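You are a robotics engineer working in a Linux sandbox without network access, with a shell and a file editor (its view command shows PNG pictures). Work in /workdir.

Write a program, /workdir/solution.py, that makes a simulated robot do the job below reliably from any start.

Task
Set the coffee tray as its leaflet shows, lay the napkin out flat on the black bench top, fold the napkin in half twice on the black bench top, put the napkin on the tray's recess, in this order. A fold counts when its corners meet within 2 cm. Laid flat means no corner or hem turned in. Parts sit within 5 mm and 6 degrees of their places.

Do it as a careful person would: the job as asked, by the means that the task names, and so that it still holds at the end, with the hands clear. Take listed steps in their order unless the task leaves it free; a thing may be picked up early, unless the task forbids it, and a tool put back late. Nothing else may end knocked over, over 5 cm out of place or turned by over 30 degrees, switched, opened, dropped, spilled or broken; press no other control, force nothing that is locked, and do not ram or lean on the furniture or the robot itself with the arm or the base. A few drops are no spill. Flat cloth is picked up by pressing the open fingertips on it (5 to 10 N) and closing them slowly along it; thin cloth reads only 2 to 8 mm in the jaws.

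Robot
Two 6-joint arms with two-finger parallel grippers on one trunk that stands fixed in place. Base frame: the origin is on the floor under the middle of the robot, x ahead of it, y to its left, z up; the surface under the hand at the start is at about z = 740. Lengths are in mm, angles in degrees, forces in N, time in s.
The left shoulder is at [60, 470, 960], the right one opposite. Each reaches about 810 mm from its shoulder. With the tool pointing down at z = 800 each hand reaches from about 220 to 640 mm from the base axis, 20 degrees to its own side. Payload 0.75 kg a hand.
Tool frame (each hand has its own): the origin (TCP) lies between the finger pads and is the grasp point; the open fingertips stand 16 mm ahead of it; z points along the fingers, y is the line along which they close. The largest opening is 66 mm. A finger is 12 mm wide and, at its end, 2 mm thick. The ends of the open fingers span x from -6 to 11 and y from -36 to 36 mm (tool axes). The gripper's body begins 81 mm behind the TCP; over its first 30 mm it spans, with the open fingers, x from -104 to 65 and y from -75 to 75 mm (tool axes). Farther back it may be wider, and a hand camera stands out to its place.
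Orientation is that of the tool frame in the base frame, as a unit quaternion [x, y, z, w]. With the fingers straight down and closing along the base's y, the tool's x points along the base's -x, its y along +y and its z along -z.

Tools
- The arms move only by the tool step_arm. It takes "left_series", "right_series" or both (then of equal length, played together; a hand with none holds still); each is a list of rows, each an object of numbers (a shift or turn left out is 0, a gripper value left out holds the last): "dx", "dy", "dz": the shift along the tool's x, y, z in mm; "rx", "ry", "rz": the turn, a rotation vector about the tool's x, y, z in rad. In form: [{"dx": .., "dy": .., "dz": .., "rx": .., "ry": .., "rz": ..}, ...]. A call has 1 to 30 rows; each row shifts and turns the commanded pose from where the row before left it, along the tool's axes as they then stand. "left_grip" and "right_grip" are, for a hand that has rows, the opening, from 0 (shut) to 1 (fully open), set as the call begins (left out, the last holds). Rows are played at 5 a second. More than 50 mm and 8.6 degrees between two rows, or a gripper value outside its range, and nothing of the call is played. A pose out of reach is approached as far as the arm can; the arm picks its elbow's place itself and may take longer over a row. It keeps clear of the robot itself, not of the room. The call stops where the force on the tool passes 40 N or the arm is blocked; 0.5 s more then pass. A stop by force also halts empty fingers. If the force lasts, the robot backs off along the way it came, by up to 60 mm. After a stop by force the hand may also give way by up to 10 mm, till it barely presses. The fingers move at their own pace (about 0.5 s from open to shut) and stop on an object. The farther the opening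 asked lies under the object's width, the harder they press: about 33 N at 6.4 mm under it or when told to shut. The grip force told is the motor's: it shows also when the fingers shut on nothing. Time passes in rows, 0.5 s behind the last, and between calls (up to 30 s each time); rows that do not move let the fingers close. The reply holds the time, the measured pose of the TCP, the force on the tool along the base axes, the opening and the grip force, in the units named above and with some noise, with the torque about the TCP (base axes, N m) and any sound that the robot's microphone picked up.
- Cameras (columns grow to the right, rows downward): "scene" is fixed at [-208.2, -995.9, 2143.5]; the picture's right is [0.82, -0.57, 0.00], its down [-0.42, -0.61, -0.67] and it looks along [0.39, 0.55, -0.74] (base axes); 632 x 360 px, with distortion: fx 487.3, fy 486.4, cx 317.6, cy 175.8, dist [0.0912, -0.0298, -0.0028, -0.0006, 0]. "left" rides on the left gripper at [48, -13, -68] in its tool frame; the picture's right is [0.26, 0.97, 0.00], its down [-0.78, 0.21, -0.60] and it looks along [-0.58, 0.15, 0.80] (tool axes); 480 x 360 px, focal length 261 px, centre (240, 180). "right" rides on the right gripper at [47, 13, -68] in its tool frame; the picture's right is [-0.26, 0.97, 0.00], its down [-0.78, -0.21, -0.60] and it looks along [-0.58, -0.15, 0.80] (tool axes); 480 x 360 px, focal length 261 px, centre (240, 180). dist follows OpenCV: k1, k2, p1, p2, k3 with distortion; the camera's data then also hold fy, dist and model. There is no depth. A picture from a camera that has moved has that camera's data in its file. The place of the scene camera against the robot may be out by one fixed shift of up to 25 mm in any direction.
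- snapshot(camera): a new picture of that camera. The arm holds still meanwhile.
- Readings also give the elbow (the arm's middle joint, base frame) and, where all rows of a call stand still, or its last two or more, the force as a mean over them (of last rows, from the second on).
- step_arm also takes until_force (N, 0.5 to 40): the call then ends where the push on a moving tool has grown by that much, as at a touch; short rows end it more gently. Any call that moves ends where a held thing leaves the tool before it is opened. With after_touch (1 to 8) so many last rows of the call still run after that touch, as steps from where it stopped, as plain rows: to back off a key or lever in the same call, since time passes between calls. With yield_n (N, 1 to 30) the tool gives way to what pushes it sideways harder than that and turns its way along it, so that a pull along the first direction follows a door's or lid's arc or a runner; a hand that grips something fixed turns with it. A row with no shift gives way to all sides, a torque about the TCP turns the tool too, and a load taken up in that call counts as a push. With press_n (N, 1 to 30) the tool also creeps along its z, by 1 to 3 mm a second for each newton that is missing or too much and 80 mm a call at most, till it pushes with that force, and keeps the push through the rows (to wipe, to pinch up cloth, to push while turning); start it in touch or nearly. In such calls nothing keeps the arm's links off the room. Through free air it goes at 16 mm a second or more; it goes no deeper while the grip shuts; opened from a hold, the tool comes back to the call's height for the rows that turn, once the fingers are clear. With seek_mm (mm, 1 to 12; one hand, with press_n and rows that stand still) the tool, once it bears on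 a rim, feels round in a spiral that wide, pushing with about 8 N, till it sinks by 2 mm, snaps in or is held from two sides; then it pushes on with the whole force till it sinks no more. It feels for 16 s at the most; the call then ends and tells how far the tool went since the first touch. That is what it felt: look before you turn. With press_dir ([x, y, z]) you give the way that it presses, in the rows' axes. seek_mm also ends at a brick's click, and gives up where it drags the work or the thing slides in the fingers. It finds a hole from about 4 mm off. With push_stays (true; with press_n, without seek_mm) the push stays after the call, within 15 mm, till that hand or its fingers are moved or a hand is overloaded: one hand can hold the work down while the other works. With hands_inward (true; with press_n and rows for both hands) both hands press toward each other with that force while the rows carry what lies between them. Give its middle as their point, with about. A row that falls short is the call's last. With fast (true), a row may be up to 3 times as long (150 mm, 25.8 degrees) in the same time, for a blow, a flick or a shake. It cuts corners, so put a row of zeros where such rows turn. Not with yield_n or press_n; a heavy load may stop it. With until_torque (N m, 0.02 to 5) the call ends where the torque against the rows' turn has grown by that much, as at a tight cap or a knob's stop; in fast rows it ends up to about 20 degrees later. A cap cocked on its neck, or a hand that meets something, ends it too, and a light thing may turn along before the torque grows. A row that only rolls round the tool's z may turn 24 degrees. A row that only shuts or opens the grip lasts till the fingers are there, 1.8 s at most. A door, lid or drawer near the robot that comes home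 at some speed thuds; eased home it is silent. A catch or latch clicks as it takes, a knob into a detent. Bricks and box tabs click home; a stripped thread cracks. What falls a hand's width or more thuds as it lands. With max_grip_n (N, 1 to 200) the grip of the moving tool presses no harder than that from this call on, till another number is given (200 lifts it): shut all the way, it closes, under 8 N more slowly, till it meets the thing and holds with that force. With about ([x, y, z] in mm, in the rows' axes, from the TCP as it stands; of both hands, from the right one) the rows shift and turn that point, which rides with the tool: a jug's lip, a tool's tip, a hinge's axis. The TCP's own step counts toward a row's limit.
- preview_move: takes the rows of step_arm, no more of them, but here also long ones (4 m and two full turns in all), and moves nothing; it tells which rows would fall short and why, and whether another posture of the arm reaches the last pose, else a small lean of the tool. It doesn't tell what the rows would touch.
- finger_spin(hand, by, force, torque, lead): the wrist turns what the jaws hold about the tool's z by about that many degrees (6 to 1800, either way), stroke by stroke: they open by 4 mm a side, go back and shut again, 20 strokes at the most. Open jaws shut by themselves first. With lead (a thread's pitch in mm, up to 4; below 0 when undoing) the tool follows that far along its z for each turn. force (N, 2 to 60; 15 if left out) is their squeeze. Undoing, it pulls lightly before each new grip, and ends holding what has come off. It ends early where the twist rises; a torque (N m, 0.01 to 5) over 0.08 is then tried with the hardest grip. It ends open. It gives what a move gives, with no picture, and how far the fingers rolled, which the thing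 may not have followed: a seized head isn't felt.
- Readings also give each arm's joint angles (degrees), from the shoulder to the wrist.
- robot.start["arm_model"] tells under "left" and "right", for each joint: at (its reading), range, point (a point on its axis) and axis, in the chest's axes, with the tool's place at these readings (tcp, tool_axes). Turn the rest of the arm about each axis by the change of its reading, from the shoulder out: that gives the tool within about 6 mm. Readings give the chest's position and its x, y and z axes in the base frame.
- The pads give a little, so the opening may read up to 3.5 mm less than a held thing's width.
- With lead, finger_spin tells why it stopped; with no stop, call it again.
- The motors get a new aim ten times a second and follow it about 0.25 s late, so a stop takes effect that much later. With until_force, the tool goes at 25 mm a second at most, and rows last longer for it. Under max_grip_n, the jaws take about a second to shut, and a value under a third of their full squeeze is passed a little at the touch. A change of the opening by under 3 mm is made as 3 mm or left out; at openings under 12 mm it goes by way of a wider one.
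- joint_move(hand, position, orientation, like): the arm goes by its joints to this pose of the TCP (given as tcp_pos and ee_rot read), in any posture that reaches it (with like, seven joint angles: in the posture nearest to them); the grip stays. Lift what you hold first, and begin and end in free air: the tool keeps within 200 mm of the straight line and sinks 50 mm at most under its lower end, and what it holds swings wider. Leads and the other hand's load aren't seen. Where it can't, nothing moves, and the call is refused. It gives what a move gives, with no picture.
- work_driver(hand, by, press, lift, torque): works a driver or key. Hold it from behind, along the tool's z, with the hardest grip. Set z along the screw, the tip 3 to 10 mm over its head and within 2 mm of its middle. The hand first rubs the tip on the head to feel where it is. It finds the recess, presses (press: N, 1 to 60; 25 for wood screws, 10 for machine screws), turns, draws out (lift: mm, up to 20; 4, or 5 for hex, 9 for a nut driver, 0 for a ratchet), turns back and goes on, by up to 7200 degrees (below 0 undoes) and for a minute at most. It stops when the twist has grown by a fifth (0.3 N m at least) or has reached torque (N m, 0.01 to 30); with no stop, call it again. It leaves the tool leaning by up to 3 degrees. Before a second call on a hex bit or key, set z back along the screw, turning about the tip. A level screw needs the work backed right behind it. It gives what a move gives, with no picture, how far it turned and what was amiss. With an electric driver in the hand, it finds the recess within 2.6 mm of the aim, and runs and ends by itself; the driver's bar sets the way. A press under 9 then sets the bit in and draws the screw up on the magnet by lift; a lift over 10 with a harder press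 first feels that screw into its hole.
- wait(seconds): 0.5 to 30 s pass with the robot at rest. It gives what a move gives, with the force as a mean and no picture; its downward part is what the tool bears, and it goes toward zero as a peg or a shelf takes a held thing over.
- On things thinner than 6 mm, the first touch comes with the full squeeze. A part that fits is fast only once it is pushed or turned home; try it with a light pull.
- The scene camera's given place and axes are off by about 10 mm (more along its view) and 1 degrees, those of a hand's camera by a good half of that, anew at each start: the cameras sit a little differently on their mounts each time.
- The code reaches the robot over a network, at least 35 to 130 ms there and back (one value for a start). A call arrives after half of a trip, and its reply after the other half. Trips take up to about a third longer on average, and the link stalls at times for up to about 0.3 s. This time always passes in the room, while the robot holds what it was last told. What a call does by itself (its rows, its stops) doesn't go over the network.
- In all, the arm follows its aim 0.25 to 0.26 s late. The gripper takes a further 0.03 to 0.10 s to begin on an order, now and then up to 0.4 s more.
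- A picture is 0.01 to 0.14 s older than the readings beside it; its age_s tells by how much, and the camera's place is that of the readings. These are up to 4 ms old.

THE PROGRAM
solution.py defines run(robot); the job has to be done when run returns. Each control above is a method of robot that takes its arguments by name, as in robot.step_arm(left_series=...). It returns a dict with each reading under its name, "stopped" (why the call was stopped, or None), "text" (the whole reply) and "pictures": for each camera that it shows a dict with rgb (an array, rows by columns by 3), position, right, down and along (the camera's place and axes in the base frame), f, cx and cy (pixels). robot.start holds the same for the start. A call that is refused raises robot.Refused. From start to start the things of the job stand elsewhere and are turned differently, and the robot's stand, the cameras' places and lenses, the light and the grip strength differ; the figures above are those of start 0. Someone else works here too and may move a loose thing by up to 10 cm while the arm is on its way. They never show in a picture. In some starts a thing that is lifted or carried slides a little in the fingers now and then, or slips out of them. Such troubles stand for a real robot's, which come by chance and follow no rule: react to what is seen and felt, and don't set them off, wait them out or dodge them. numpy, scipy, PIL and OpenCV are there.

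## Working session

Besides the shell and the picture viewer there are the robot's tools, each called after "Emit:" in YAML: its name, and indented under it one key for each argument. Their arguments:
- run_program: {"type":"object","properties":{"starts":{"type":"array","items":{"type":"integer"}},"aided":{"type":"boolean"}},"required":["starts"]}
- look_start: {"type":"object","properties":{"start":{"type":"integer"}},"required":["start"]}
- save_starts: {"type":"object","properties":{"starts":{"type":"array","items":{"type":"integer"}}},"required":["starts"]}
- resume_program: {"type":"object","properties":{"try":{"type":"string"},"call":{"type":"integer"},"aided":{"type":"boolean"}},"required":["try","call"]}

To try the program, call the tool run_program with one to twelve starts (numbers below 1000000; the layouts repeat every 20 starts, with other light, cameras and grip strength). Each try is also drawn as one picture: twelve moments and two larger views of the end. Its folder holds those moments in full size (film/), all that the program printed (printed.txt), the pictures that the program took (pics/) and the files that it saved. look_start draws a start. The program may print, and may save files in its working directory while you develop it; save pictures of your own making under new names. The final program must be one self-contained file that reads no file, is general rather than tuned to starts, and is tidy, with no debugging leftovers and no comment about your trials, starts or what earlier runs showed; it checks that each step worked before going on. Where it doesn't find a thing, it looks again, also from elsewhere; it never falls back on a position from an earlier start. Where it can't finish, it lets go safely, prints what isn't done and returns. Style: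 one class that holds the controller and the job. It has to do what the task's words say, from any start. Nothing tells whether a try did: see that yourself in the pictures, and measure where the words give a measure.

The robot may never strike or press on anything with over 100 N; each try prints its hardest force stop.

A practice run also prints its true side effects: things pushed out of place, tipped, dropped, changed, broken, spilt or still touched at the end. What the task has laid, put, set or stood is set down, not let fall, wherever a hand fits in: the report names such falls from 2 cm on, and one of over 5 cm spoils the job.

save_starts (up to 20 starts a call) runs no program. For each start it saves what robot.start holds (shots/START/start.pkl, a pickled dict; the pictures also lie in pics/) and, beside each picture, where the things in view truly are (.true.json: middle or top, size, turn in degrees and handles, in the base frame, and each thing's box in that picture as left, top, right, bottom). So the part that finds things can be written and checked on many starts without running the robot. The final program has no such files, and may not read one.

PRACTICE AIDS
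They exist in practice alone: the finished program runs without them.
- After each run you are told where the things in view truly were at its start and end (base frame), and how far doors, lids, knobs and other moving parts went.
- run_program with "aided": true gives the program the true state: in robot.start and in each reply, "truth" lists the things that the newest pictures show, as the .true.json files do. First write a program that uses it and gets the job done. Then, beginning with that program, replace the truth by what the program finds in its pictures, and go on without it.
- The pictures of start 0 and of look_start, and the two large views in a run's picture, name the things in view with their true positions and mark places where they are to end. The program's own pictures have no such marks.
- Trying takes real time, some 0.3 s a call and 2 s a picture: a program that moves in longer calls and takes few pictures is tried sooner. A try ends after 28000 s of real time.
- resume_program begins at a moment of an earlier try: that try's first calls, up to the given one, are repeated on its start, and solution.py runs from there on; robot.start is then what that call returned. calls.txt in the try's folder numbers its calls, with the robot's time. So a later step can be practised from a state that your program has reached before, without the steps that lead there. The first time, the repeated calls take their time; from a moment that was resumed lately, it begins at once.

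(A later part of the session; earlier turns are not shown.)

```bash
cd /workdir; cat src/00_head.py src/05_helpers.py src/10_arm.py
```

```text
"""Sets the coffee tray, then spreads the napkin, folds it twice and lays it in the tray's recess.

Lengths are in mm and angles in degrees.  Poses are (position, rotation matrix) in the base frame.
The tray doubles as a calibration target: every picture of it refines a model of each arm's errors.
"""
import itertools
from types import SimpleNamespace as Record

import cv2
import numpy as np
from scipy import ndimage
from scipy.spatial.transform import Rotation

UP = np.array([0.0, 0.0, 1.0])
SIDE = {"left": -1, "right": 1}
OTHER = {"left": "right", "right": "left"}

# Arm: link lengths, joint limits kept a little inside the true ones, and the joints' softness.
UPPER_ARM, ELBOW_OFFSET, FOREARM, HAND = 300.0, 60.0, 300.0, 200.0
JOINT_LOW = np.array([-100.0, -60.0, 27.0, -150.0, 12.0, -168.0])
JOINT_HIGH = np.array([100.0, 70.5, 160.0, 150.0, 120.0, 168.0])
COMPLIANCE = np.array([1.0, 0.19, 0.21, 3.0, 1.2, 3.0])  # degrees per N m
STAND_X = 256.0  # how near a low gripper's body may come to the robot's stand
FREE_FORCE = 2.0  # the upward force that friction makes a hand read on its way down

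# Gripper, in the tool frame; a finger's y counts outward from half the opening.
OPENING = 66.0
GRIP = 20.0  # squeeze on the parts, N
TIP = np.array([2.5, 0.0, 16.5])
FINGER_SECTIONS = ((17.0, -2.0, 8.0, 0.0, 2.5), (-36.0, -24.0, 27.0, 4.0, 26.0), (-70.0, -22.0, 22.0, 4.0, 27.0))
BODY_BOXES = (((-23, -76, -99), (21, 76, -75)), ((15, -26, -96), (68, 26, -66)), ((-118, -23, -138), (-20, 23, -95)),
              ((-40, -32, -230), (32, 32, -95)))

# Spread of the arm errors: joint offsets, base shift, base lean, camera shift, camera turn.
ERROR_SPREAD = np.array([0.7, 0.7, 1.0, 2.5, 2.0, 2.0, 5, 5, 3, 0.35, 0.35, 5, 5, 5, 0.8, 0.8, 0.8])
ERRORS = {"left": np.arange(17), "right": np.arange(17, 34)}
TRAY_POSE = np.arange(34, 37)

# Tray, in its own frame: u points from the recess to the seats, v to the left.
BENCH_Z, RECESS_Z, PLATE_Z, RIM_Z = 740.0, 748.0, 755.0, 758.0
TRAY_HALF = np.array([172.0, 115.0])
PLATE_U, RECESS_U = 26.0, -69.0
SEATS = {"glass": (132.5, 72.8, 21.1), "dish": (132.5, 0.0, 25.6), "pumpkin": (132.5, -72.8, 23.1),
         "pot": (61.7, 72.8, 25.4), "jug": (61.7, 0.0, 19.6), "saucer": (61.7, -72.8, 27.4)}

# The parts in the leaflet's order.
#   rim: height, then the radii of the edges seen there; bulge: half height of a rounded body; skirt: a disc's thickness
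#   hue: log(R/G), log(G/B) and log brightness against the bench; patch: the radii between which that colour shows
#   grip: width, fingertips' height and pad depth of the hold; lug: reach and radius of a handle or spout
#   on: the part that carries it; foot: the height of its foot when set; yaw and period: its turn when set
PARTS = {name: Record(**{"bulge": 0.0, "skirt": 0.0, "lug": None, "on": None, "foot": RECESS_Z, "yaw": None, "period": 360.0, **spec})
         for name, spec in dict(
    glass=dict(radius=23.0, height=72.0, rim=(72.0, 21.3, 23.1), hue=(0.0, 0.0, 0.1), patch=(0, 20), grip=(45, 51, 9)),
    dish=dict(radius=24.5, height=12.0, rim=(11.5, 22.0, 24.8), hue=(0.23, 0.8, 0.4), patch=(0, 22), grip=(49, 5.5, 3)),
    candle=dict(radius=19.0, height=22.0, rim=(22.0, 19.1), hue=(0.02, 0.08, 1.1), patch=(0, 18), grip=(38, 11, 5),
                on="dish", foot=752.0),
    pumpkin=dict(radius=25.5, height=46.0, rim=(19.0, 25.0), hue=(0.55, 0.85, 0.45), patch=(6, 22), grip=(49, 13, 6),
                 bulge=21.0, yaw=0.0, period=36.0),
    pot=dict(radius=25.0, height=38.0, rim=(38.0, 22.0, 24.8), hue=(0.42, 0.1, 0.2), patch=(22.5, 25), grip=(49, 19, 9)),
    lid=dict(radius=26.0, height=26.0, rim=(12.0, 26.0), hue=(0.15, 0.24, 0.65), patch=(0, 24), grip=(17, 16, 4),
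             skirt=4.0, on="pot", foot=779.0),
    jug=dict(radius=20.5, height=52.0, rim=(52.0, 15.0, 18.3), hue=(0.02, 0.08, 1.0), patch=(15, 18), grip=(36.5, 36, 12),
             lug=(18.0, 6.0), yaw=90.0),
    saucer=dict(radius=29.0, height=16.0, rim=(16.0, 29.1), hue=(0.02, 0.08, 1.0), patch=(0, 28), grip=(57, 9, 4)),
    cup=dict(radius=26.5, height=50.0, rim=(50.0, 23.8, 26.7), hue=(-0.22, 0.14, 0.2), patch=(24, 26.5), grip=(53, 31, 9),
             lug=(35.0, 9.0), yaw=-90.0, on="saucer", foot=753.0),
).items()}

HEADINGS, TILTS = np.arange(-180.0, 180.0, 6.0), np.arange(-42.0, 52.0, 3.0)  # the holds that are tried

# The bench in the frame of the tray as first seen: where parts may stand and where the napkin has room (each as near
# right and far left corner), the wall, the two leaning leaflets (foot, end, side) and the next table's things.
PARTS_AREA = np.array([[-215.0, -312.0], [350.0, 115.0]])
BENCH_FREE = np.array([[-205.0, 117.0], [222.0, 500.0]])
WALL_U = 378.0
LEAFLETS = ((218.0, 90.0, 1), (170.0, -308.0, -1))
CLUTTER_V, CLUTTER_Z = -335.0, 772.0

NAPKIN = 296.0  # side

def turn(axis, degrees):
    """Rotation matrix about the x, y or z axis."""
    c, s = np.cos(np.radians(degrees)), np.sin(np.radians(degrees))
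    if axis == "x":
        return np.array([[1, 0, 0], [0, c, -s], [0, s, c]])
    if axis == "y":
        return np.array([[c, 0, s], [0, 1, 0], [-s, 0, c]])
    return np.array([[c, -s, 0], [s, c, 0], [0, 0, 1]])


def spin(vector):
    """Rotation matrix of a rotation vector in degrees."""
    return cv2.Rodrigues(np.radians(np.asarray(vector, float)))[0]


def spin_vector(matrix):
    return np.degrees(Rotation.from_matrix(matrix).as_rotvec())


def tool_axes(heading, tilt=0.0):
    """Tool orientation whose camera looks toward `heading`; a positive tilt leans the fingers that way."""
    return turn("z", heading) @ turn("y", 180.0 - tilt)


def wrap(degrees, period=360.0):
    return (degrees + period / 2) % period - period / 2


def bearing(vector):
    return np.degrees(np.arctan2(vector[1], vector[0]))


def direction(degrees):
    """Level unit vector (or vectors) at the given bearing."""
    a = np.radians(degrees)
    return np.stack([np.cos(a), np.sin(a), np.zeros_like(a)], -1)


def length(vectors):
    return np.linalg.norm(vectors, axis=-1)


def unit(vectors):
    return vectors / np.maximum(length(vectors), 1e-9)[..., None]


def at_height(point, z):
    return np.array([point[0], point[1], z], float)


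def at_height_all(points, z):
    return points * [1, 1, 0] + z * UP


def box_corners(low, high):
    return np.array(np.meshgrid(*zip(low, high), indexing="ij"), float).reshape(3, -1).T


def sample(image, pixels, outside=0.0):
    """Bilinear samples of an image at an array of (column, row) positions."""
    flat = np.clip(pixels, -1e4, 1e4).reshape(-1, pixels.shape[-2], 2).astype(np.float32)
    values = cv2.remap(image, flat, None, cv2.INTER_LINEAR, borderValue=(outside,) * 4)
    return values.reshape(pixels.shape[:-1] + image.shape[2:])


class CoffeeTrayJob:
    """Controller of the two arms, and the job that it does."""

    class Trouble(Exception):
        """A step that cannot be finished."""

    def __init__(self, robot):
        self.robot = robot
        self.reading, self.gap, self.command, self.mount = {}, {}, {}, {}
        self.note(robot.start)
        for hand in SIDE:
            position, axes = self.command[hand] = self.reading[hand]
            eye, eye_axes = self.given_pose(robot.start["pictures"][hand])
            self.mount[hand] = axes.T @ (eye - position), axes.T @ eye_axes
        self.estimate = np.zeros(37)
        self.sightings = []
        self.trace = [] #DEV
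        self.covariance = np.eye(34) #DEV
        self.parts, self.heading, self.twist, self.skins = {}, {}, {}, {}
        self.slant = dict.fromkeys(SIDE, 0)
        self.done = []
        self.friction = {hand: np.zeros((2, 6)) for hand in SIDE}
        self.adrift = set()

    # ---------------------------------------------------------------- kinematics

    @staticmethod
    def shoulder(hand):
        return np.array([60.0, -470.0 * SIDE[hand], 960.0])

    def forward(self, hand, q):
        """Tool pose of the ideal arm."""
        side = SIDE[hand]
        axes = turn("z", side * q[0]) @ turn("y", q[1])
        position = self.shoulder(hand) + axes @ [ELBOW_OFFSET, 0.0, UPPER_ARM]
        axes = axes @ turn("y", q[2])
        position = position + FOREARM * axes[:, 2]
        axes = axes @ turn("z", side * q[3]) @ turn("y", q[4]) @ turn("z", side * q[5])
        return position + HAND * axes[:, 2], axes

    def inverse(self, hand, position, axes):
        """Joint angles of the ideal arm, elbow up; a pose out of reach gives the stretched arm."""
        side, upper = SIDE[hand], np.hypot(ELBOW_OFFSET, UPPER_ARM)
        wrist = position - HAND * axes[:, 2] - self.shoulder(hand)
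        bend = np.arccos(np.clip((wrist @ wrist - upper ** 2 - FOREARM ** 2) / (2 * upper * FOREARM), -1, 1))
        crook = np.arctan2(ELBOW_OFFSET, UPPER_ARM)
        lean = np.arctan2(np.hypot(*wrist[:2]), wrist[2])
        lean -= np.arctan2(FOREARM * np.sin(bend), upper + FOREARM * np.cos(bend))
        swing = np.arctan2(wrist[1], wrist[0])
        m = (turn("z", np.degrees(swing)) @ turn("y", np.degrees(lean + bend))).T @ axes
        return np.degrees([side * swing, lean - crook, bend + crook, side * np.arctan2(m[1, 2], m[0, 2]),
                           np.arccos(np.clip(m[2, 2], -1, 1)), side * np.arctan2(m[2, 1], -m[2, 0])])

    def true_pose(self, hand, q, errors=None):
        """Where the tool really is when the joints read q."""
        errors = self.estimate[ERRORS[hand]] if errors is None else errors
        position, axes = self.forward(hand, q + errors[:6])
        lean, base = spin([errors[9], errors[10], 0.0]), self.shoulder(hand)
        return base + errors[6:9] + lean @ (position - base), lean @ axes

    def joints_for(self, hand, position, axes):
        """The joint readings at which the tool really has this pose."""
        errors = self.estimate[ERRORS[hand]]
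        lean, base = spin([errors[9], errors[10], 0.0]), self.shoulder(hand)
        return self.inverse(hand, base + lean.T @ (position - base - errors[6:9]), lean.T @ axes) - errors[:6]

    def reaches(self, hand, position, axes, margin=0.0):
        """Whether the joints allow this pose, with the gripper clear of the robot's stand."""
        q = self.joints_for(hand, position, axes)
        x, _, z = self.forward(hand, q)[0] - 100 * axes[:, 2]
        clear = z > 1000 or x > STAND_X - 0.45 * max(z - 857, 0)
        return bool(clear and np.all(q > JOINT_LOW + margin) and np.all(q < JOINT_HIGH - margin))

    def joints(self, hand):
        return self.inverse(hand, *self.reading[hand])

    def pose(self, hand):
        return self.true_pose(hand, self.joints(hand))

    def camera_on_tool(self, hand, errors=None):
        errors = self.estimate[ERRORS[hand]] if errors is None else errors
        return self.mount[hand][0] + errors[11:14], spin(errors[14:17]) @ self.mount[hand][1]

    # ---------------------------------------------------------------- motion

    def note(self, reply):
        for hand in SIDE:
            axes = Rotation.from_quat(reply[hand + "_ee_rot"]).as_matrix()
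            self.reading[hand] = np.array(reply[hand + "_tcp_pos"], float), axes
            self.gap[hand] = reply[hand + "_finger_gap"]
        self.reply = reply

    def dead_band(self, hand, q):
        """Middle and half width of the range in which a joint's command may lie off its angle at rest."""
        upper, fore, tool = np.sin(np.radians([q[1] + 11.3, q[1] + q[2], q[1] + q[2] + q[4]]))
        weight = 6.2 * upper + 3.6 * fore + 0.65 * tool + 0.12  # rough torque at the shoulder, N m
        low, high = self.friction[hand]
        half = np.array([0.1, 0.45 + 0.05 * weight, 0.3, 0.15, 0.2, 0.2])
        return (np.array([0.0, -0.1 - 0.15 * weight, -0.25, 0.0, 0.0, 0.0]) + (high + low) / 2,
                np.maximum(half + (high - low) / 2, 0.4 * half))

    def play(self, aims, gap=None, step=48.0, **options):
        """Sends each hand in `aims` through its commanded joint angles; tells whether no stop came."""
        rows, poses = {hand: [] for hand in aims}, {hand: [self.command[hand]] for hand in aims}
        for postures in zip(*aims.values()):
            moves = []
            for hand, q in zip(aims, postures):
                (position, axes), (goal, goal_axes) = poses[hand][-1], self.forward(hand, q)
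                moves.append((goal - position, spin_vector(axes.T @ goal_axes)))
            count = int(max(max(1, np.ceil(length(a) / step), np.ceil(length(b) / 8.4)) for a, b in moves))
            for hand, (shift, rotation) in zip(aims, moves):
                for _ in range(count):
                    position, axes = poses[hand][-1]
                    values = np.r_[axes.T @ shift, np.radians(rotation)] / count
                    rows[hand].append(dict(zip(("dx", "dy", "dz", "rx", "ry", "rz"), values.tolist())))
                    poses[hand].append((position + shift / count, axes @ spin(rotation / count)))
        if gap is not None:
            options.update({hand + "_grip": float(np.clip(gap / OPENING, 0, 1)) for hand in aims})
        for first in range(0, max(map(len, rows.values())), 30):
            series = {hand + "_series": rows[hand][first:first + 30] for hand in aims}
            self.note(self.robot.step_arm(**series, **options))
            if self.reply["stopped"] or any("out of reach" in key for key in self.reply):
                self.command.update({hand: self.reading[hand] for hand in aims})
                self.adrift.update(aims)
                self.log("STOPPED", self.reply["stopped"], [v for k, v in self.reply.items() if "out of reach" in k]) #DEV
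                return False
            self.command.update({hand: poses[hand][:first + 31][-1] for hand in aims})
        return True

    def give(self, hand, q, force):
        """Angles by which the soft joints must be led for the fingertips to exert this force."""
        poses = [self.forward(hand, q + 0.01 * e) for e in np.vstack([np.zeros(6), np.eye(6)])]
        tips = np.array([position + axes @ TIP for position, axes in poses])
        return COMPLIANCE * ((tips[1:] - tips[0]) @ force) / np.radians(0.01) / 1000

    def follow(self, paths, rest=0, **options):
        """Moves each hand through the joint angles of its path, leading each joint by its friction.

        `rest` more rows let the arm come to a stand, and the friction is learnt from where it does.
        """
        aims, ways = {hand: [] for hand in paths}, {}
        for hand, path in paths.items():
            if hand in self.adrift and self.tip(hand)[2] > RIM_Z + 60:
                self.synchronise(hand)
            first = before = self.joints(hand)
            middle, half = self.dead_band(hand, before)
            drag = np.clip((self.inverse(hand, *self.command[hand]) - before - middle) / half, -1, 1)
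            for q in path + path[-1:] * rest:
                middle, half = self.dead_band(hand, q)
                drag = np.clip(drag + (q - before) / 0.12, -1, 1)
                aims[hand].append(q + middle + half * drag)
                before = q
            ways[hand] = np.where((before - first) * drag > 1.0, np.trunc(drag), 0)
        if not self.play(aims, **options):
            return False
        for hand, way in ways.items():
            if rest and hand not in self.adrift and self.tip(hand)[2] > BENCH_Z + 10:
                short = np.clip(paths[hand][-1] - self.joints(hand), -0.6, 0.6)
                self.friction[hand] += 0.3 * short * np.array([way < 0, way > 0])
        return True

    def bear_down(self, hand, force, floor, tries=5):
        """Leads the fingertips down until they press with this force; `floor` is where they should touch."""
        felt = self.reply[hand + "_ft_force"][2] - FREE_FORCE
        for _ in range(tries):
            q, (position, axes) = self.joints(hand), self.pose(hand)
            air = np.clip(self.tip(hand)[2] - floor, 0, 8) if felt < 2.5 else 0.0
            lead = self.joints_for(hand, position - air * UP, axes) - q + self.give(hand, q, (felt - force) * UP)
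            aim = self.inverse(hand, *self.command[hand]) + lead
            if not self.play({hand: [aim, aim, aim]}):
                return False
            felt = self.reply.get(hand + "_mean force", self.reply[hand + "_ft_force"])[2] - FREE_FORCE
            if felt > force - 1.5:
                return True
        return False

    def straight(self, hand, start, goal, step):
        """Joint angles along the straight line between two tool poses."""
        rotation = spin_vector(start[1].T @ goal[1])
        count = int(max(1, np.ceil(length(goal[0] - start[0]) / step), np.ceil(length(rotation) / 7.0)))
        return [self.joints_for(hand, start[0] + (goal[0] - start[0]) * t, start[1] @ spin(rotation * t))
                for t in np.arange(1, count + 1) / count]

    def sweep(self, hand, start, goal, step=38.0):
        """Joint angles evenly spaced between two postures."""
        ways = [self.forward(hand, start + (goal - start) * t) for t in np.linspace(0, 1, 5)]
        travel = sum(length(b[0] - a[0]) for a, b in zip(ways, ways[1:]))
        turning = sum(length(spin_vector(a[1].T @ b[1])) for a, b in zip(ways, ways[1:]))
        count = int(max(1, np.ceil(travel / step), np.ceil(turning / 7.2)))
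        return [start + (goal - start) * t for t in np.arange(1, count + 1) / count]

    def line_to(self, hand, position, axes=None, step=25.0, **options):
        start = self.pose(hand)
        goal = np.asarray(position, float), start[1] if axes is None else axes
        return self.follow({hand: self.straight(hand, start, goal, step)}, **options)

    def swing_to(self, hand, position, axes, **options):
        """Takes an empty hand to a pose by its joints, arching over what stands in the way."""
        start, goal = self.joints(hand), self.joints_for(hand, np.asarray(position, float), axes)
        path = self.sweep(hand, start, goal)
        share = np.arange(1, len(path) + 1) / len(path)

        def room(q):
            pose = self.true_pose(hand, q)
            return min(self.clearance(*pose, OPENING), self.room_beside(hand, *pose))

        least = min(25.0, room(start) - 2, room(goal) - 2)
        arches = [list(path - np.outer(np.sqrt(4 * share * (1 - share)), [0, arch, 0, 0, 0, 0])) for arch in range(0, 31, 5)]
        clear = next((arch for arch in arches if all(room(q) > least for q in arch)), None)
        if not clear: self.log("NO ARCH", hand, [round(min(map(room, arch))) for arch in arches], round(least)) #DEV
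        return self.follow({hand: clear or max(arches, key=lambda arch: min(map(room, arch)))}, **options)

    def set_gap(self, hand, gap, **options):
        return self.play({hand: [self.inverse(hand, *self.command[hand])]}, gap=gap, **options)

    def synchronise(self, hand):
        """Makes the commanded pose known, by commanding it outright where the arm stands."""
        q = self.joints(hand)
        position, axes = self.forward(hand, q + self.dead_band(hand, q)[0])
        try:
            self.note(self.robot.joint_move(hand=hand, position=position.tolist(), like=np.insert(q, 2, 0).tolist(),
                                            orientation=Rotation.from_matrix(axes).as_quat().tolist()))
            self.command[hand] = self.reading[hand] if self.reply["stopped"] else (position, axes)
            self.adrift.discard(hand)
        except self.robot.Refused:
            pass

    def settle(self, hand, position, axes, point=np.zeros(3), within=(0.8, 1.5, 1.0), tries=6):
        """Works a point of the tool onto its place against the joints' friction.

        `within` holds the level distance, the height and the angle that may remain.
        """
        scale, boldness, step = np.repeat(within, (2, 1, 3)), np.full(6, 0.7), np.zeros(6)

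        def miss(q):
            now, now_axes = self.true_pose(hand, q)
            return np.r_[now + now_axes @ point - position - axes @ point, spin_vector(now_axes @ axes.T)] / scale

        for attempt in range(tries + 1):
            q = self.joints(hand)
            left = miss(q)
            self.trace.append(left * scale) #DEV
            if max(length(left[:2]), abs(left[2]), length(left[3:])) < 1:
                return True
            slopes = np.array([miss(q + 0.01 * e) - left for e in np.eye(6)]).T / 0.01
            before, step = step, -np.linalg.solve(slopes.T @ slopes + np.diag([1, 8, 3, 1, 1, 1]), slopes.T @ left)
            boldness[step * before < -0.01] *= 0.6
            aim = self.inverse(hand, *self.command[hand])
            middle, half = self.dead_band(hand, q)
            slack = np.maximum(half - np.sign(step) * (aim - q - middle), 0) * (np.abs(step) > 0.25 * half)
            if attempt == tries or not self.play({hand: [aim + step + boldness * np.sign(step) * slack] * 4}):
                return False

    def park(self, hand):
        position = np.array([270.0, -440.0 * SIDE[hand], 1020.0])
        for _ in range(3):
            if length(self.pose(hand)[0] - position) < 40 or self.swing_to(hand, position, tool_axes(0)):
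                return
            self.line_to(hand, self.pose(hand)[0] + [0, -70 * SIDE[hand], 20])

    def use(self, hand):
        """Gives one hand the whole bench."""
        self.park(OTHER[hand])
```

```bash
cd /workdir; cat src/20_camera.py src/40_room.py src/50_napkin.py
```

```text
    # ---------------------------------------------------------------- pictures

    @staticmethod
    def given_pose(picture):
        axes = np.stack([picture["right"], picture["down"], picture["along"]], 1)
        return np.array(picture["position"], float), Rotation.from_matrix(axes).as_matrix()

    def make_view(self, camera, picture):
        eye, axes = self.given_pose(picture)
        rgb = cv2.GaussianBlur(np.asarray(picture["rgb"], np.float32), (0, 0), 0.7)
        view = Record(camera=camera, rgb=rgb, eye=eye, axes=axes, dist=picture.get("dist"),
                      focal=np.array([picture["f"], picture.get("fy", picture["f"])]),
                      centre=np.array([picture["cx"], picture["cy"]]) - 0.5,
                      free=np.ones(rgb.shape[:2], np.float32))
        if camera in SIDE:
            tool = axes @ self.mount[camera][1].T
            view.q, view.gap = self.inverse(camera, eye - tool @ self.mount[camera][0], tool), self.gap[camera]
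            self.place_view(view)
        return view

    def snap(self, camera):
        return self.make_view(camera, self.robot.snapshot(camera=camera)["pictures"][camera])

    def camera_pose(self, hand, q, errors):
        position, axes = self.true_pose(hand, q, errors)
        eye, eye_axes = self.camera_on_tool(hand, errors)
        return position + axes @ eye, axes @ eye_axes

    def place_view(self, view):
        """Brings a hand camera's pose, and the mask of what its fingers leave free, up to the calibration."""
        view.tool = self.true_pose(view.camera, view.q)
        view.eye, view.axes = self.camera_pose(view.camera, view.q, self.estimate[ERRORS[view.camera]])
        view.free = np.ones(view.rgb.shape[:2], np.float32)
        for piece in self.finger_pieces(view.gap):
            self.blank(view, view.free, view.tool[0] + piece @ view.tool[1].T)

    @staticmethod
    def project(view, points, pose=None):
        """Pixels of points; those behind the camera land far outside the picture."""
        eye, axes = pose or (view.eye, view.axes)
        local = (points - eye) @ axes
        xy = local[..., :2] / np.maximum(local[..., 2:], 1e-3)
        if view.dist is not None:
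            k1, k2, p1, p2, k3 = view.dist
            x, y = xy[..., 0], xy[..., 1]
            r2 = np.minimum(x * x + y * y, 1.0)
            radial = 1 + r2 * (k1 + r2 * (k2 + r2 * k3))
            xy = np.stack([x * radial + 2 * p1 * x * y + p2 * (r2 + 2 * x * x),
                           y * radial + 2 * p2 * x * y + p1 * (r2 + 2 * y * y)], -1)
        return xy * view.focal + view.centre

    def blank(self, view, mask, points, grow=3):
        """Clears the convex outline of these points in a mask."""
        points = points[(points - view.eye) @ view.axes[:, 2] > 4]
        if len(points) > 2:
            hull = cv2.convexHull(np.clip(self.project(view, points), -5000, 5000).round().astype(np.int32))
            cv2.fillConvexPoly(mask, hull, 0)
            if grow:
                cv2.polylines(mask, [hull], True, 0, 2 * grow)

    def from_above(self, view, image, grid, outside=0.0):
        """An image resampled at a grid of points in the room."""
        return sample(image, self.project(view, grid), outside)

    @staticmethod
    def level_grid(low, high, z, pitch):
        """Points of a level rectangle; the first index runs along x, the second along y."""
        x, y = np.meshgrid(np.arange(low[0], high[0], pitch), np.arange(low[1], high[1], pitch), indexing="ij")
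        return np.stack([x, y, np.full(x.shape, z)], -1)

    def across(self, view, points, tangents, outward, pose):
        """Pixels of points on an edge, and the edge's outward normals in the picture."""
        pixels = self.project(view, points, pose)
        along = unit(self.project(view, points + 0.1 * tangents, pose) - pixels)
        normals = along[:, ::-1] * [-1, 1]
        side = np.sum((self.project(view, points + 0.1 * outward, pose) - pixels) * normals, 1)
        return pixels, normals * np.where(side < 0, -1, 1)[:, None]

    @staticmethod
    def profiles(image, free, pixels, normals, reach):
        """Slopes of an image per pixel along lines across an edge, the offsets, and where they are seen."""
        offsets = np.arange(-np.ceil(reach) - 1, np.ceil(reach) + 1.1, 0.5)
        lines = pixels[:, None] + offsets[:, None] * normals[:, None]
        return np.gradient(sample(image, lines), 0.5, axis=1), offsets, sample(free, lines) > 0.99

    @staticmethod
    def peaks(response, offsets, seen, least):
        """Offset of the strongest response on each line, and whether it is a clear one."""
        response = np.where(ndimage.minimum_filter1d(seen, 3, axis=1, mode="constant"), response, -np.inf)
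        best = np.clip(response.argmax(1), 1, len(offsets) - 2)
        a, b, c = (np.maximum(response[np.arange(len(best)), best + k], -1e3) for k in (-1, 0, 1))
        found = (b > least) & (a > -1e3) & (c > -1e3) & seen[:, len(offsets) // 2]
        return offsets[best] + 0.5 * np.clip(0.5 * (a - c) / np.minimum(a - 2 * b + c, -1e-6), -0.5, 0.5), found

    def aim(self, hand, target, distance, axes):
        """Tool position at which the hand's camera looks at a target from this distance."""
        eye, eye_axes = self.camera_on_tool(hand)
        return target - axes @ (eye + distance * eye_axes[:, 2])

    def look_down(self, hand, target, distance, heading=None, least_tilt=-24):
        """Takes a picture of a place from as steeply above it as the arm allows, with a heading near the given one."""
        outward = bearing(target - self.shoulder(hand))
        aside = 0.0 if heading is None else wrap(heading - outward)
        for share, tilt in itertools.product((1.0, 0.7, 0.4, 0.0), range(least_tilt, 45, 4)):
            axes = tool_axes(outward + share * aside, tilt)
            position = self.aim(hand, target, distance, axes)
            position[2] = max(position[2], BENCH_Z + 125)
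            if self.reaches(hand, position, axes, 5) and min(self.clearance(position, axes, OPENING),
                                                             self.room_beside(hand, position, axes)) > 25:
                self.swing_to(hand, position, axes, gap=OPENING, rest=3)
                self.heading[hand] = outward + share * aside
                return self.snap(hand)
        return self.look_down(hand, target + 0.1 * at_height([400.0, 0.0] - target[:2], 0), distance + 15, heading, least_tilt)

    # ---------------------------------------------------------------- keeping clear

    @staticmethod
    def skin(corners, pitch):
        """Points on the faces of a six-sided piece, given by its corners in the order of `box_corners`."""
        cube = corners.reshape(2, 2, 2, 3)
        counts = [int(length(np.diff(cube, axis=k)).max() / pitch) + 2 for k in range(3)]
        shares = np.stack(np.meshgrid(*[np.linspace(0, 1, n) for n in counts], indexing="ij"), -1).reshape(-1, 3)
        shares = shares[np.any((shares == 0) | (shares == 1), 1)]
        a, b, c = (np.stack([1 - share, share], 1) for share in shares.T)
        return np.einsum("ni,nj,nk,ijkl->nl", a, b, c, cube)

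    def gripper_skin(self, gap):
        """Points on the gripper's surface in the tool frame: those of the fingers, and those of the body."""
        key = round(gap)
        if key not in self.skins:
            self.skins[key] = (np.vstack([self.skin(piece, 7.0) for piece in self.finger_pieces(key)]),
                               np.vstack([self.skin(box_corners(*box), 14.0) for box in BODY_BOXES]))
        return self.skins[key]

    def room_around(self, points, spared=(), tray=True):
        """Least distance of these points from the fixtures, the tray and all parts but the spared ones."""
        if not self.estimate[TRAY_POSE].any():
            return np.inf
        u, v, z = self.to_tray(points, self.bench).T
        room = min((WALL_U - u).min(), np.maximum(v - CLUTTER_V, z - CLUTTER_Z).min(),
                   *(np.maximum(0.89 * (foot - u) + 0.45 * (z - BENCH_Z), side * (end - v)).min() for foot, end, side in LEAFLETS))
        if tray:
            local = self.to_tray(points)
            rim = np.where(local[:, 0] > PLATE_U + 3, PLATE_Z, RIM_Z)
            room = min(room, np.maximum((np.abs(local[:, :2]) - TRAY_HALF).max(1), z - rim).min())
        for name, part in self.parts.items():
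            if name not in spared:
                room = min(room, self.distance_to(self.posts(part), points))
        return room

    def clearance(self, position, axes, gap, spared=(), over_tray=False):
        """Room around the gripper; its fingers may come near the spared parts, the bench and, if so told, the tray."""
        fingers, body = (position + points @ axes.T for points in self.gripper_skin(gap))
        return min(self.room_around(fingers, spared, not over_tray), self.room_around(body), body[:, 2].min() - BENCH_Z)

    def room_beside(self, hand, position, axes):
        """Distance of a gripper at this pose from the other gripper, its wrist included."""
        other = OTHER[hand]
        there, there_axes = self.pose(other)
        if length(position - 120 * axes[:, 2] - there + 120 * there_axes[:, 2]) > 380:
            return np.inf
        points = (position + np.vstack(self.gripper_skin(OPENING)) @ axes.T - there) @ there_axes
        boxes = [(piece.min(0), piece.max(0)) for piece in self.finger_pieces(self.gap[other])] + list(BODY_BOXES)
        return min(length(np.maximum(np.maximum(low - points, points - high), 0)).min() for low, high in boxes)

    @staticmethod
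    def posts(part):
        """Upright cylinders that hold a part, each as x, y, radius and top."""
        spec = PARTS[part.name]
        posts = [[*part.foot[:2], spec.radius, part.foot[2] + spec.height]]
        if spec.lug and part.yaw is None:
            posts[0][2] = sum(spec.lug)
        elif spec.lug:
            posts.append([*(part.foot + spec.lug[0] * direction(part.yaw))[:2], spec.lug[1], posts[0][3]])
        return np.array(posts)

    @staticmethod
    def distance_to(posts, points):
        return min(np.maximum(np.hypot(points[:, 0] - x, points[:, 1] - y) - radius, points[:, 2] - top).min()
                   for x, y, radius, top in posts)

    def part_hull(self, part):
        """Points around a part."""
        ring = direction(np.arange(0, 360, 30))
        return np.vstack([[x, y, z] + 1.04 * radius * ring for x, y, radius, top in self.posts(part)
                          for z in (part.foot[2], top)])

    # ---------------------------------------------------------------- seeing the napkin

    def on_bench(self, u, v, height=0.0):
        """A point over the bench, counted from the near right corner of its free part."""
        return self.on_tray([BENCH_FREE[0, 0] + u, BENCH_FREE[0, 1] + v, BENCH_Z + height], self.bench)

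    def napkin_view(self, view):
        """Takes the other hand and all that stands on the tray out of a picture's mask."""
        view.free = self.tray_free(view)
        other = OTHER[view.camera]
        position, axes = self.pose(other)
        for piece in self.finger_pieces(self.gap[other]) + [box_corners(*box) for box in BODY_BOXES]:
            self.blank(view, view.free, position + piece @ axes.T)
        return view

    def orange(self, view):
        """How much more orange than the bench each pixel of a picture is; against the tray's oak it takes more."""
        red, green, blue = np.moveaxis(view.rgb + 8, -1, 0)
        beside = view.free.copy()
        self.blank(view, beside, self.on_tray(box_corners([*-TRAY_HALF, BENCH_Z], [*TRAY_HALF, RIM_Z])))
        tint = np.log(red / blue)
        grey = np.clip(np.percentile(np.append(tint[beside > 0], 0.0), 15) + 0.05, -0.2, 0.15)
        return np.where(beside > 0, 0.55 * (tint - grey), np.log(red / green) - 0.4 * grey - 0.3).astype(np.float32)

    def napkin_outline(self, views, reach_over=90.0, floor=BENCH_Z):
        """The napkin's outline, running anticlockwise; which of it is in sight; its middle; the share of it that shows."""
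        grid = self.on_tray(self.level_grid(BENCH_FREE[0] - [40, reach_over], BENCH_FREE[1] + [0, 40], floor + 2, 1.0), self.bench)
        orange = np.full(grid.shape[:2], np.inf)
        self.mosaic = np.zeros(grid.shape) #DEV
        for view in views:
            seen, tint = self.from_above(view, view.free, grid) > 0.99, self.from_above(view, self.orange(view), grid)
            self.mosaic = np.where((seen & (tint < orange + 0.1))[..., None], self.from_above(view, view.rgb, grid), self.mosaic) #DEV
            orange = np.where(seen, np.minimum(orange, tint), orange)
        seen = np.isfinite(orange)
        cloth = ndimage.binary_opening(seen & (orange > 0.22), iterations=1)
        contours = cv2.findContours(cloth.astype(np.uint8), cv2.RETR_EXTERNAL, cv2.CHAIN_APPROX_NONE)[0]
        contour = max(contours, key=cv2.contourArea, default=None)
        self.picture = np.dstack([cloth, seen, np.clip(np.where(seen, orange, 0), 0, 1)]) * 255.0, grid #DEV
        if contour is None or cv2.contourArea(contour) < 300:
            return None
        columns, rows = contour[:, 0].T
        points = ndimage.gaussian_filter1d(grid[rows, columns], 1.5, axis=0, mode="wrap")
        sighted = ndimage.binary_erosion(seen, iterations=3)[rows, columns]
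        run = np.r_[0.0, np.cumsum(length(np.roll(points, -1, 0) - points))]
        even = np.arange(0, run[-1], 1.0)
        points = np.stack([np.interp(even, run[:-1], column) for column in points.T], 1)
        sighted = np.interp(even, run[:-1], sighted) > 0.99
        slices = np.cross(points, np.roll(points, -1, 0))[:, 2] / 2
        middle = at_height(slices @ (points + np.roll(points, -1, 0)) / (3 * slices.sum()), floor)
        order = slice(None, None, 1 if slices.sum() > 0 else -1)
        return Record(points=at_height_all(points[order], floor), sighted=sighted[order], middle=middle,
                      share=abs(slices.sum()) / NAPKIN ** 2)

    @staticmethod
    def napkin_corners(outline, reach=45):
        """The outline's corners, each with its tip, angle, inward direction and the straight runs beside it."""
        points, count = outline.points, len(outline.points)
        before, after = (unit(np.roll(points, k, 0) - points) for k in (20, -20))
        bend = np.degrees(np.arctan2(np.cross(after, before)[:, 2], np.sum(before * after, 1))) % 360
        corners = []
        for index in np.flatnonzero((bend == ndimage.minimum_filter1d(bend, 31, mode="wrap")) & (bend < 140)):
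            if not outline.sighted[(index + np.arange(-25, 26)) % count].all():
                continue
            sides, runs = [], []
            for way in (1, -1):
                side = points[(index + way * np.arange(5, min(300, count // 2))) % count]
                near = side[:reach - 5]
                along = np.linalg.svd(near - near.mean(0), full_matrices=False)[2][0]
                along *= np.sign(along @ (near[-1] - near[0]))
                astray = length(np.cross(side - near.mean(0), along)) > 4.0 + 0.07 * np.arange(len(side))
                sides.append((near.mean(0), along))
                runs.append(5 + int(astray.argmax() if astray.any() else len(side)))
            (a, along_a), (b, along_b) = sides
            angle = np.degrees(np.arccos(np.clip(along_a @ along_b, -1, 1)))
            meet = a + along_a * np.cross(b - a, along_b)[2] / max(np.cross(along_a, along_b)[2], 0.1)
            tip = meet if length(meet - points[index]) < 6 else points[index]
            corners.append(Record(tip=at_height(tip, BENCH_Z), angle=angle, inward=unit(along_a + along_b), runs=runs,
                                  sides=(along_a, along_b), blunt=length(meet - points[index]), index=index))
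        return corners

    @staticmethod
    def frame_of(outline):
        """The least rectangle around an outline.

        It has a middle, axes (away from the robot, and to the left), sizes along these, and corners from the near right
        one anticlockwise; `tips` are the outline's outermost points toward those corners.
        """
        axes = direction(wrap(cv2.minAreaRect(outline.points[:, :2].astype(np.float32))[2], 90) + np.array([0.0, 90.0]))
        local, signs = (outline.points - outline.middle) @ axes.T, np.array([[-1, -1], [1, -1], [1, 1], [-1, 1]])
        middle, size = outline.middle + 0.5 * (local.min(0) + local.max(0)) @ axes, np.ptp(local, axis=0)
        return Record(middle=middle, axes=axes, size=size, corners=middle + 0.5 * signs * size @ axes,
                      tips=outline.points[(local @ signs.T).argmax(0)], outward=unit(signs @ axes))

    def survey_napkin(self):
        """The napkin's outline, seen from high above by the left hand."""
        middle, ways = (self.on_bench(215, 190), (-50, 25)) if self.gap["right"] > 20 else (self.on_bench(270, 240), (-20, 40))
        ways = sorted(ways, key=lambda way: abs(wrap(way - self.heading.get("left", 0))))
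        for shift, reach_over in (([0, 0, 0], 90.0), ([-60, -90, 0], 240.0), ([30, 90, 0], 240.0)):
            views = [self.napkin_view(self.look_down("left", middle + shift, 470, way)) for way in ways]
            outline = self.napkin_outline(views, reach_over)
            self.draw("survey", outline, self.napkin_corners(outline) if outline else []); self.tell("survey %.2f" % (outline.share if outline else 0), self.on_bench(0, 0)) #DEV
            if outline and outline.share > 0.06:
                return outline
        raise self.Trouble("the napkin is not to be seen")

    def outline_near(self, hand, place, distance=270.0):
        """The part of the napkin's outline that a hand sees from near a place."""
        target = place - 20 * unit(at_height(place - self.shoulder(hand), 0))
        outline = self.napkin_outline([self.napkin_view(self.look_down(hand, target, distance))])
        self.draw("near" + hand[0], outline, self.napkin_corners(outline) if outline else [], [place]); self.tell("near", self.on_bench(0, 0)) #DEV
        return outline

    def folded_outline(self, hand, place, distance):
        """The whole outline of the folded napkin, from two close pictures or, if it lies elsewhere, from more."""
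        self.use(hand)
        for _ in range(3):
            outward = bearing(place - self.shoulder(hand))
            views = [self.napkin_view(self.look_down(hand, place, distance, outward + aside)) for aside in (-35, 35)]
            outline = self.napkin_outline(views, 240.0, place[2])
            self.draw("folded", outline); self.tell("folded", self.on_bench(0, 0)) #DEV
            if outline and outline.sighted.mean() > 0.93 and length(outline.middle - place) < 70:
                return outline
            place, distance = (outline.middle if outline else place), distance + 50
        self.use("left")
        return self.survey_napkin()
```

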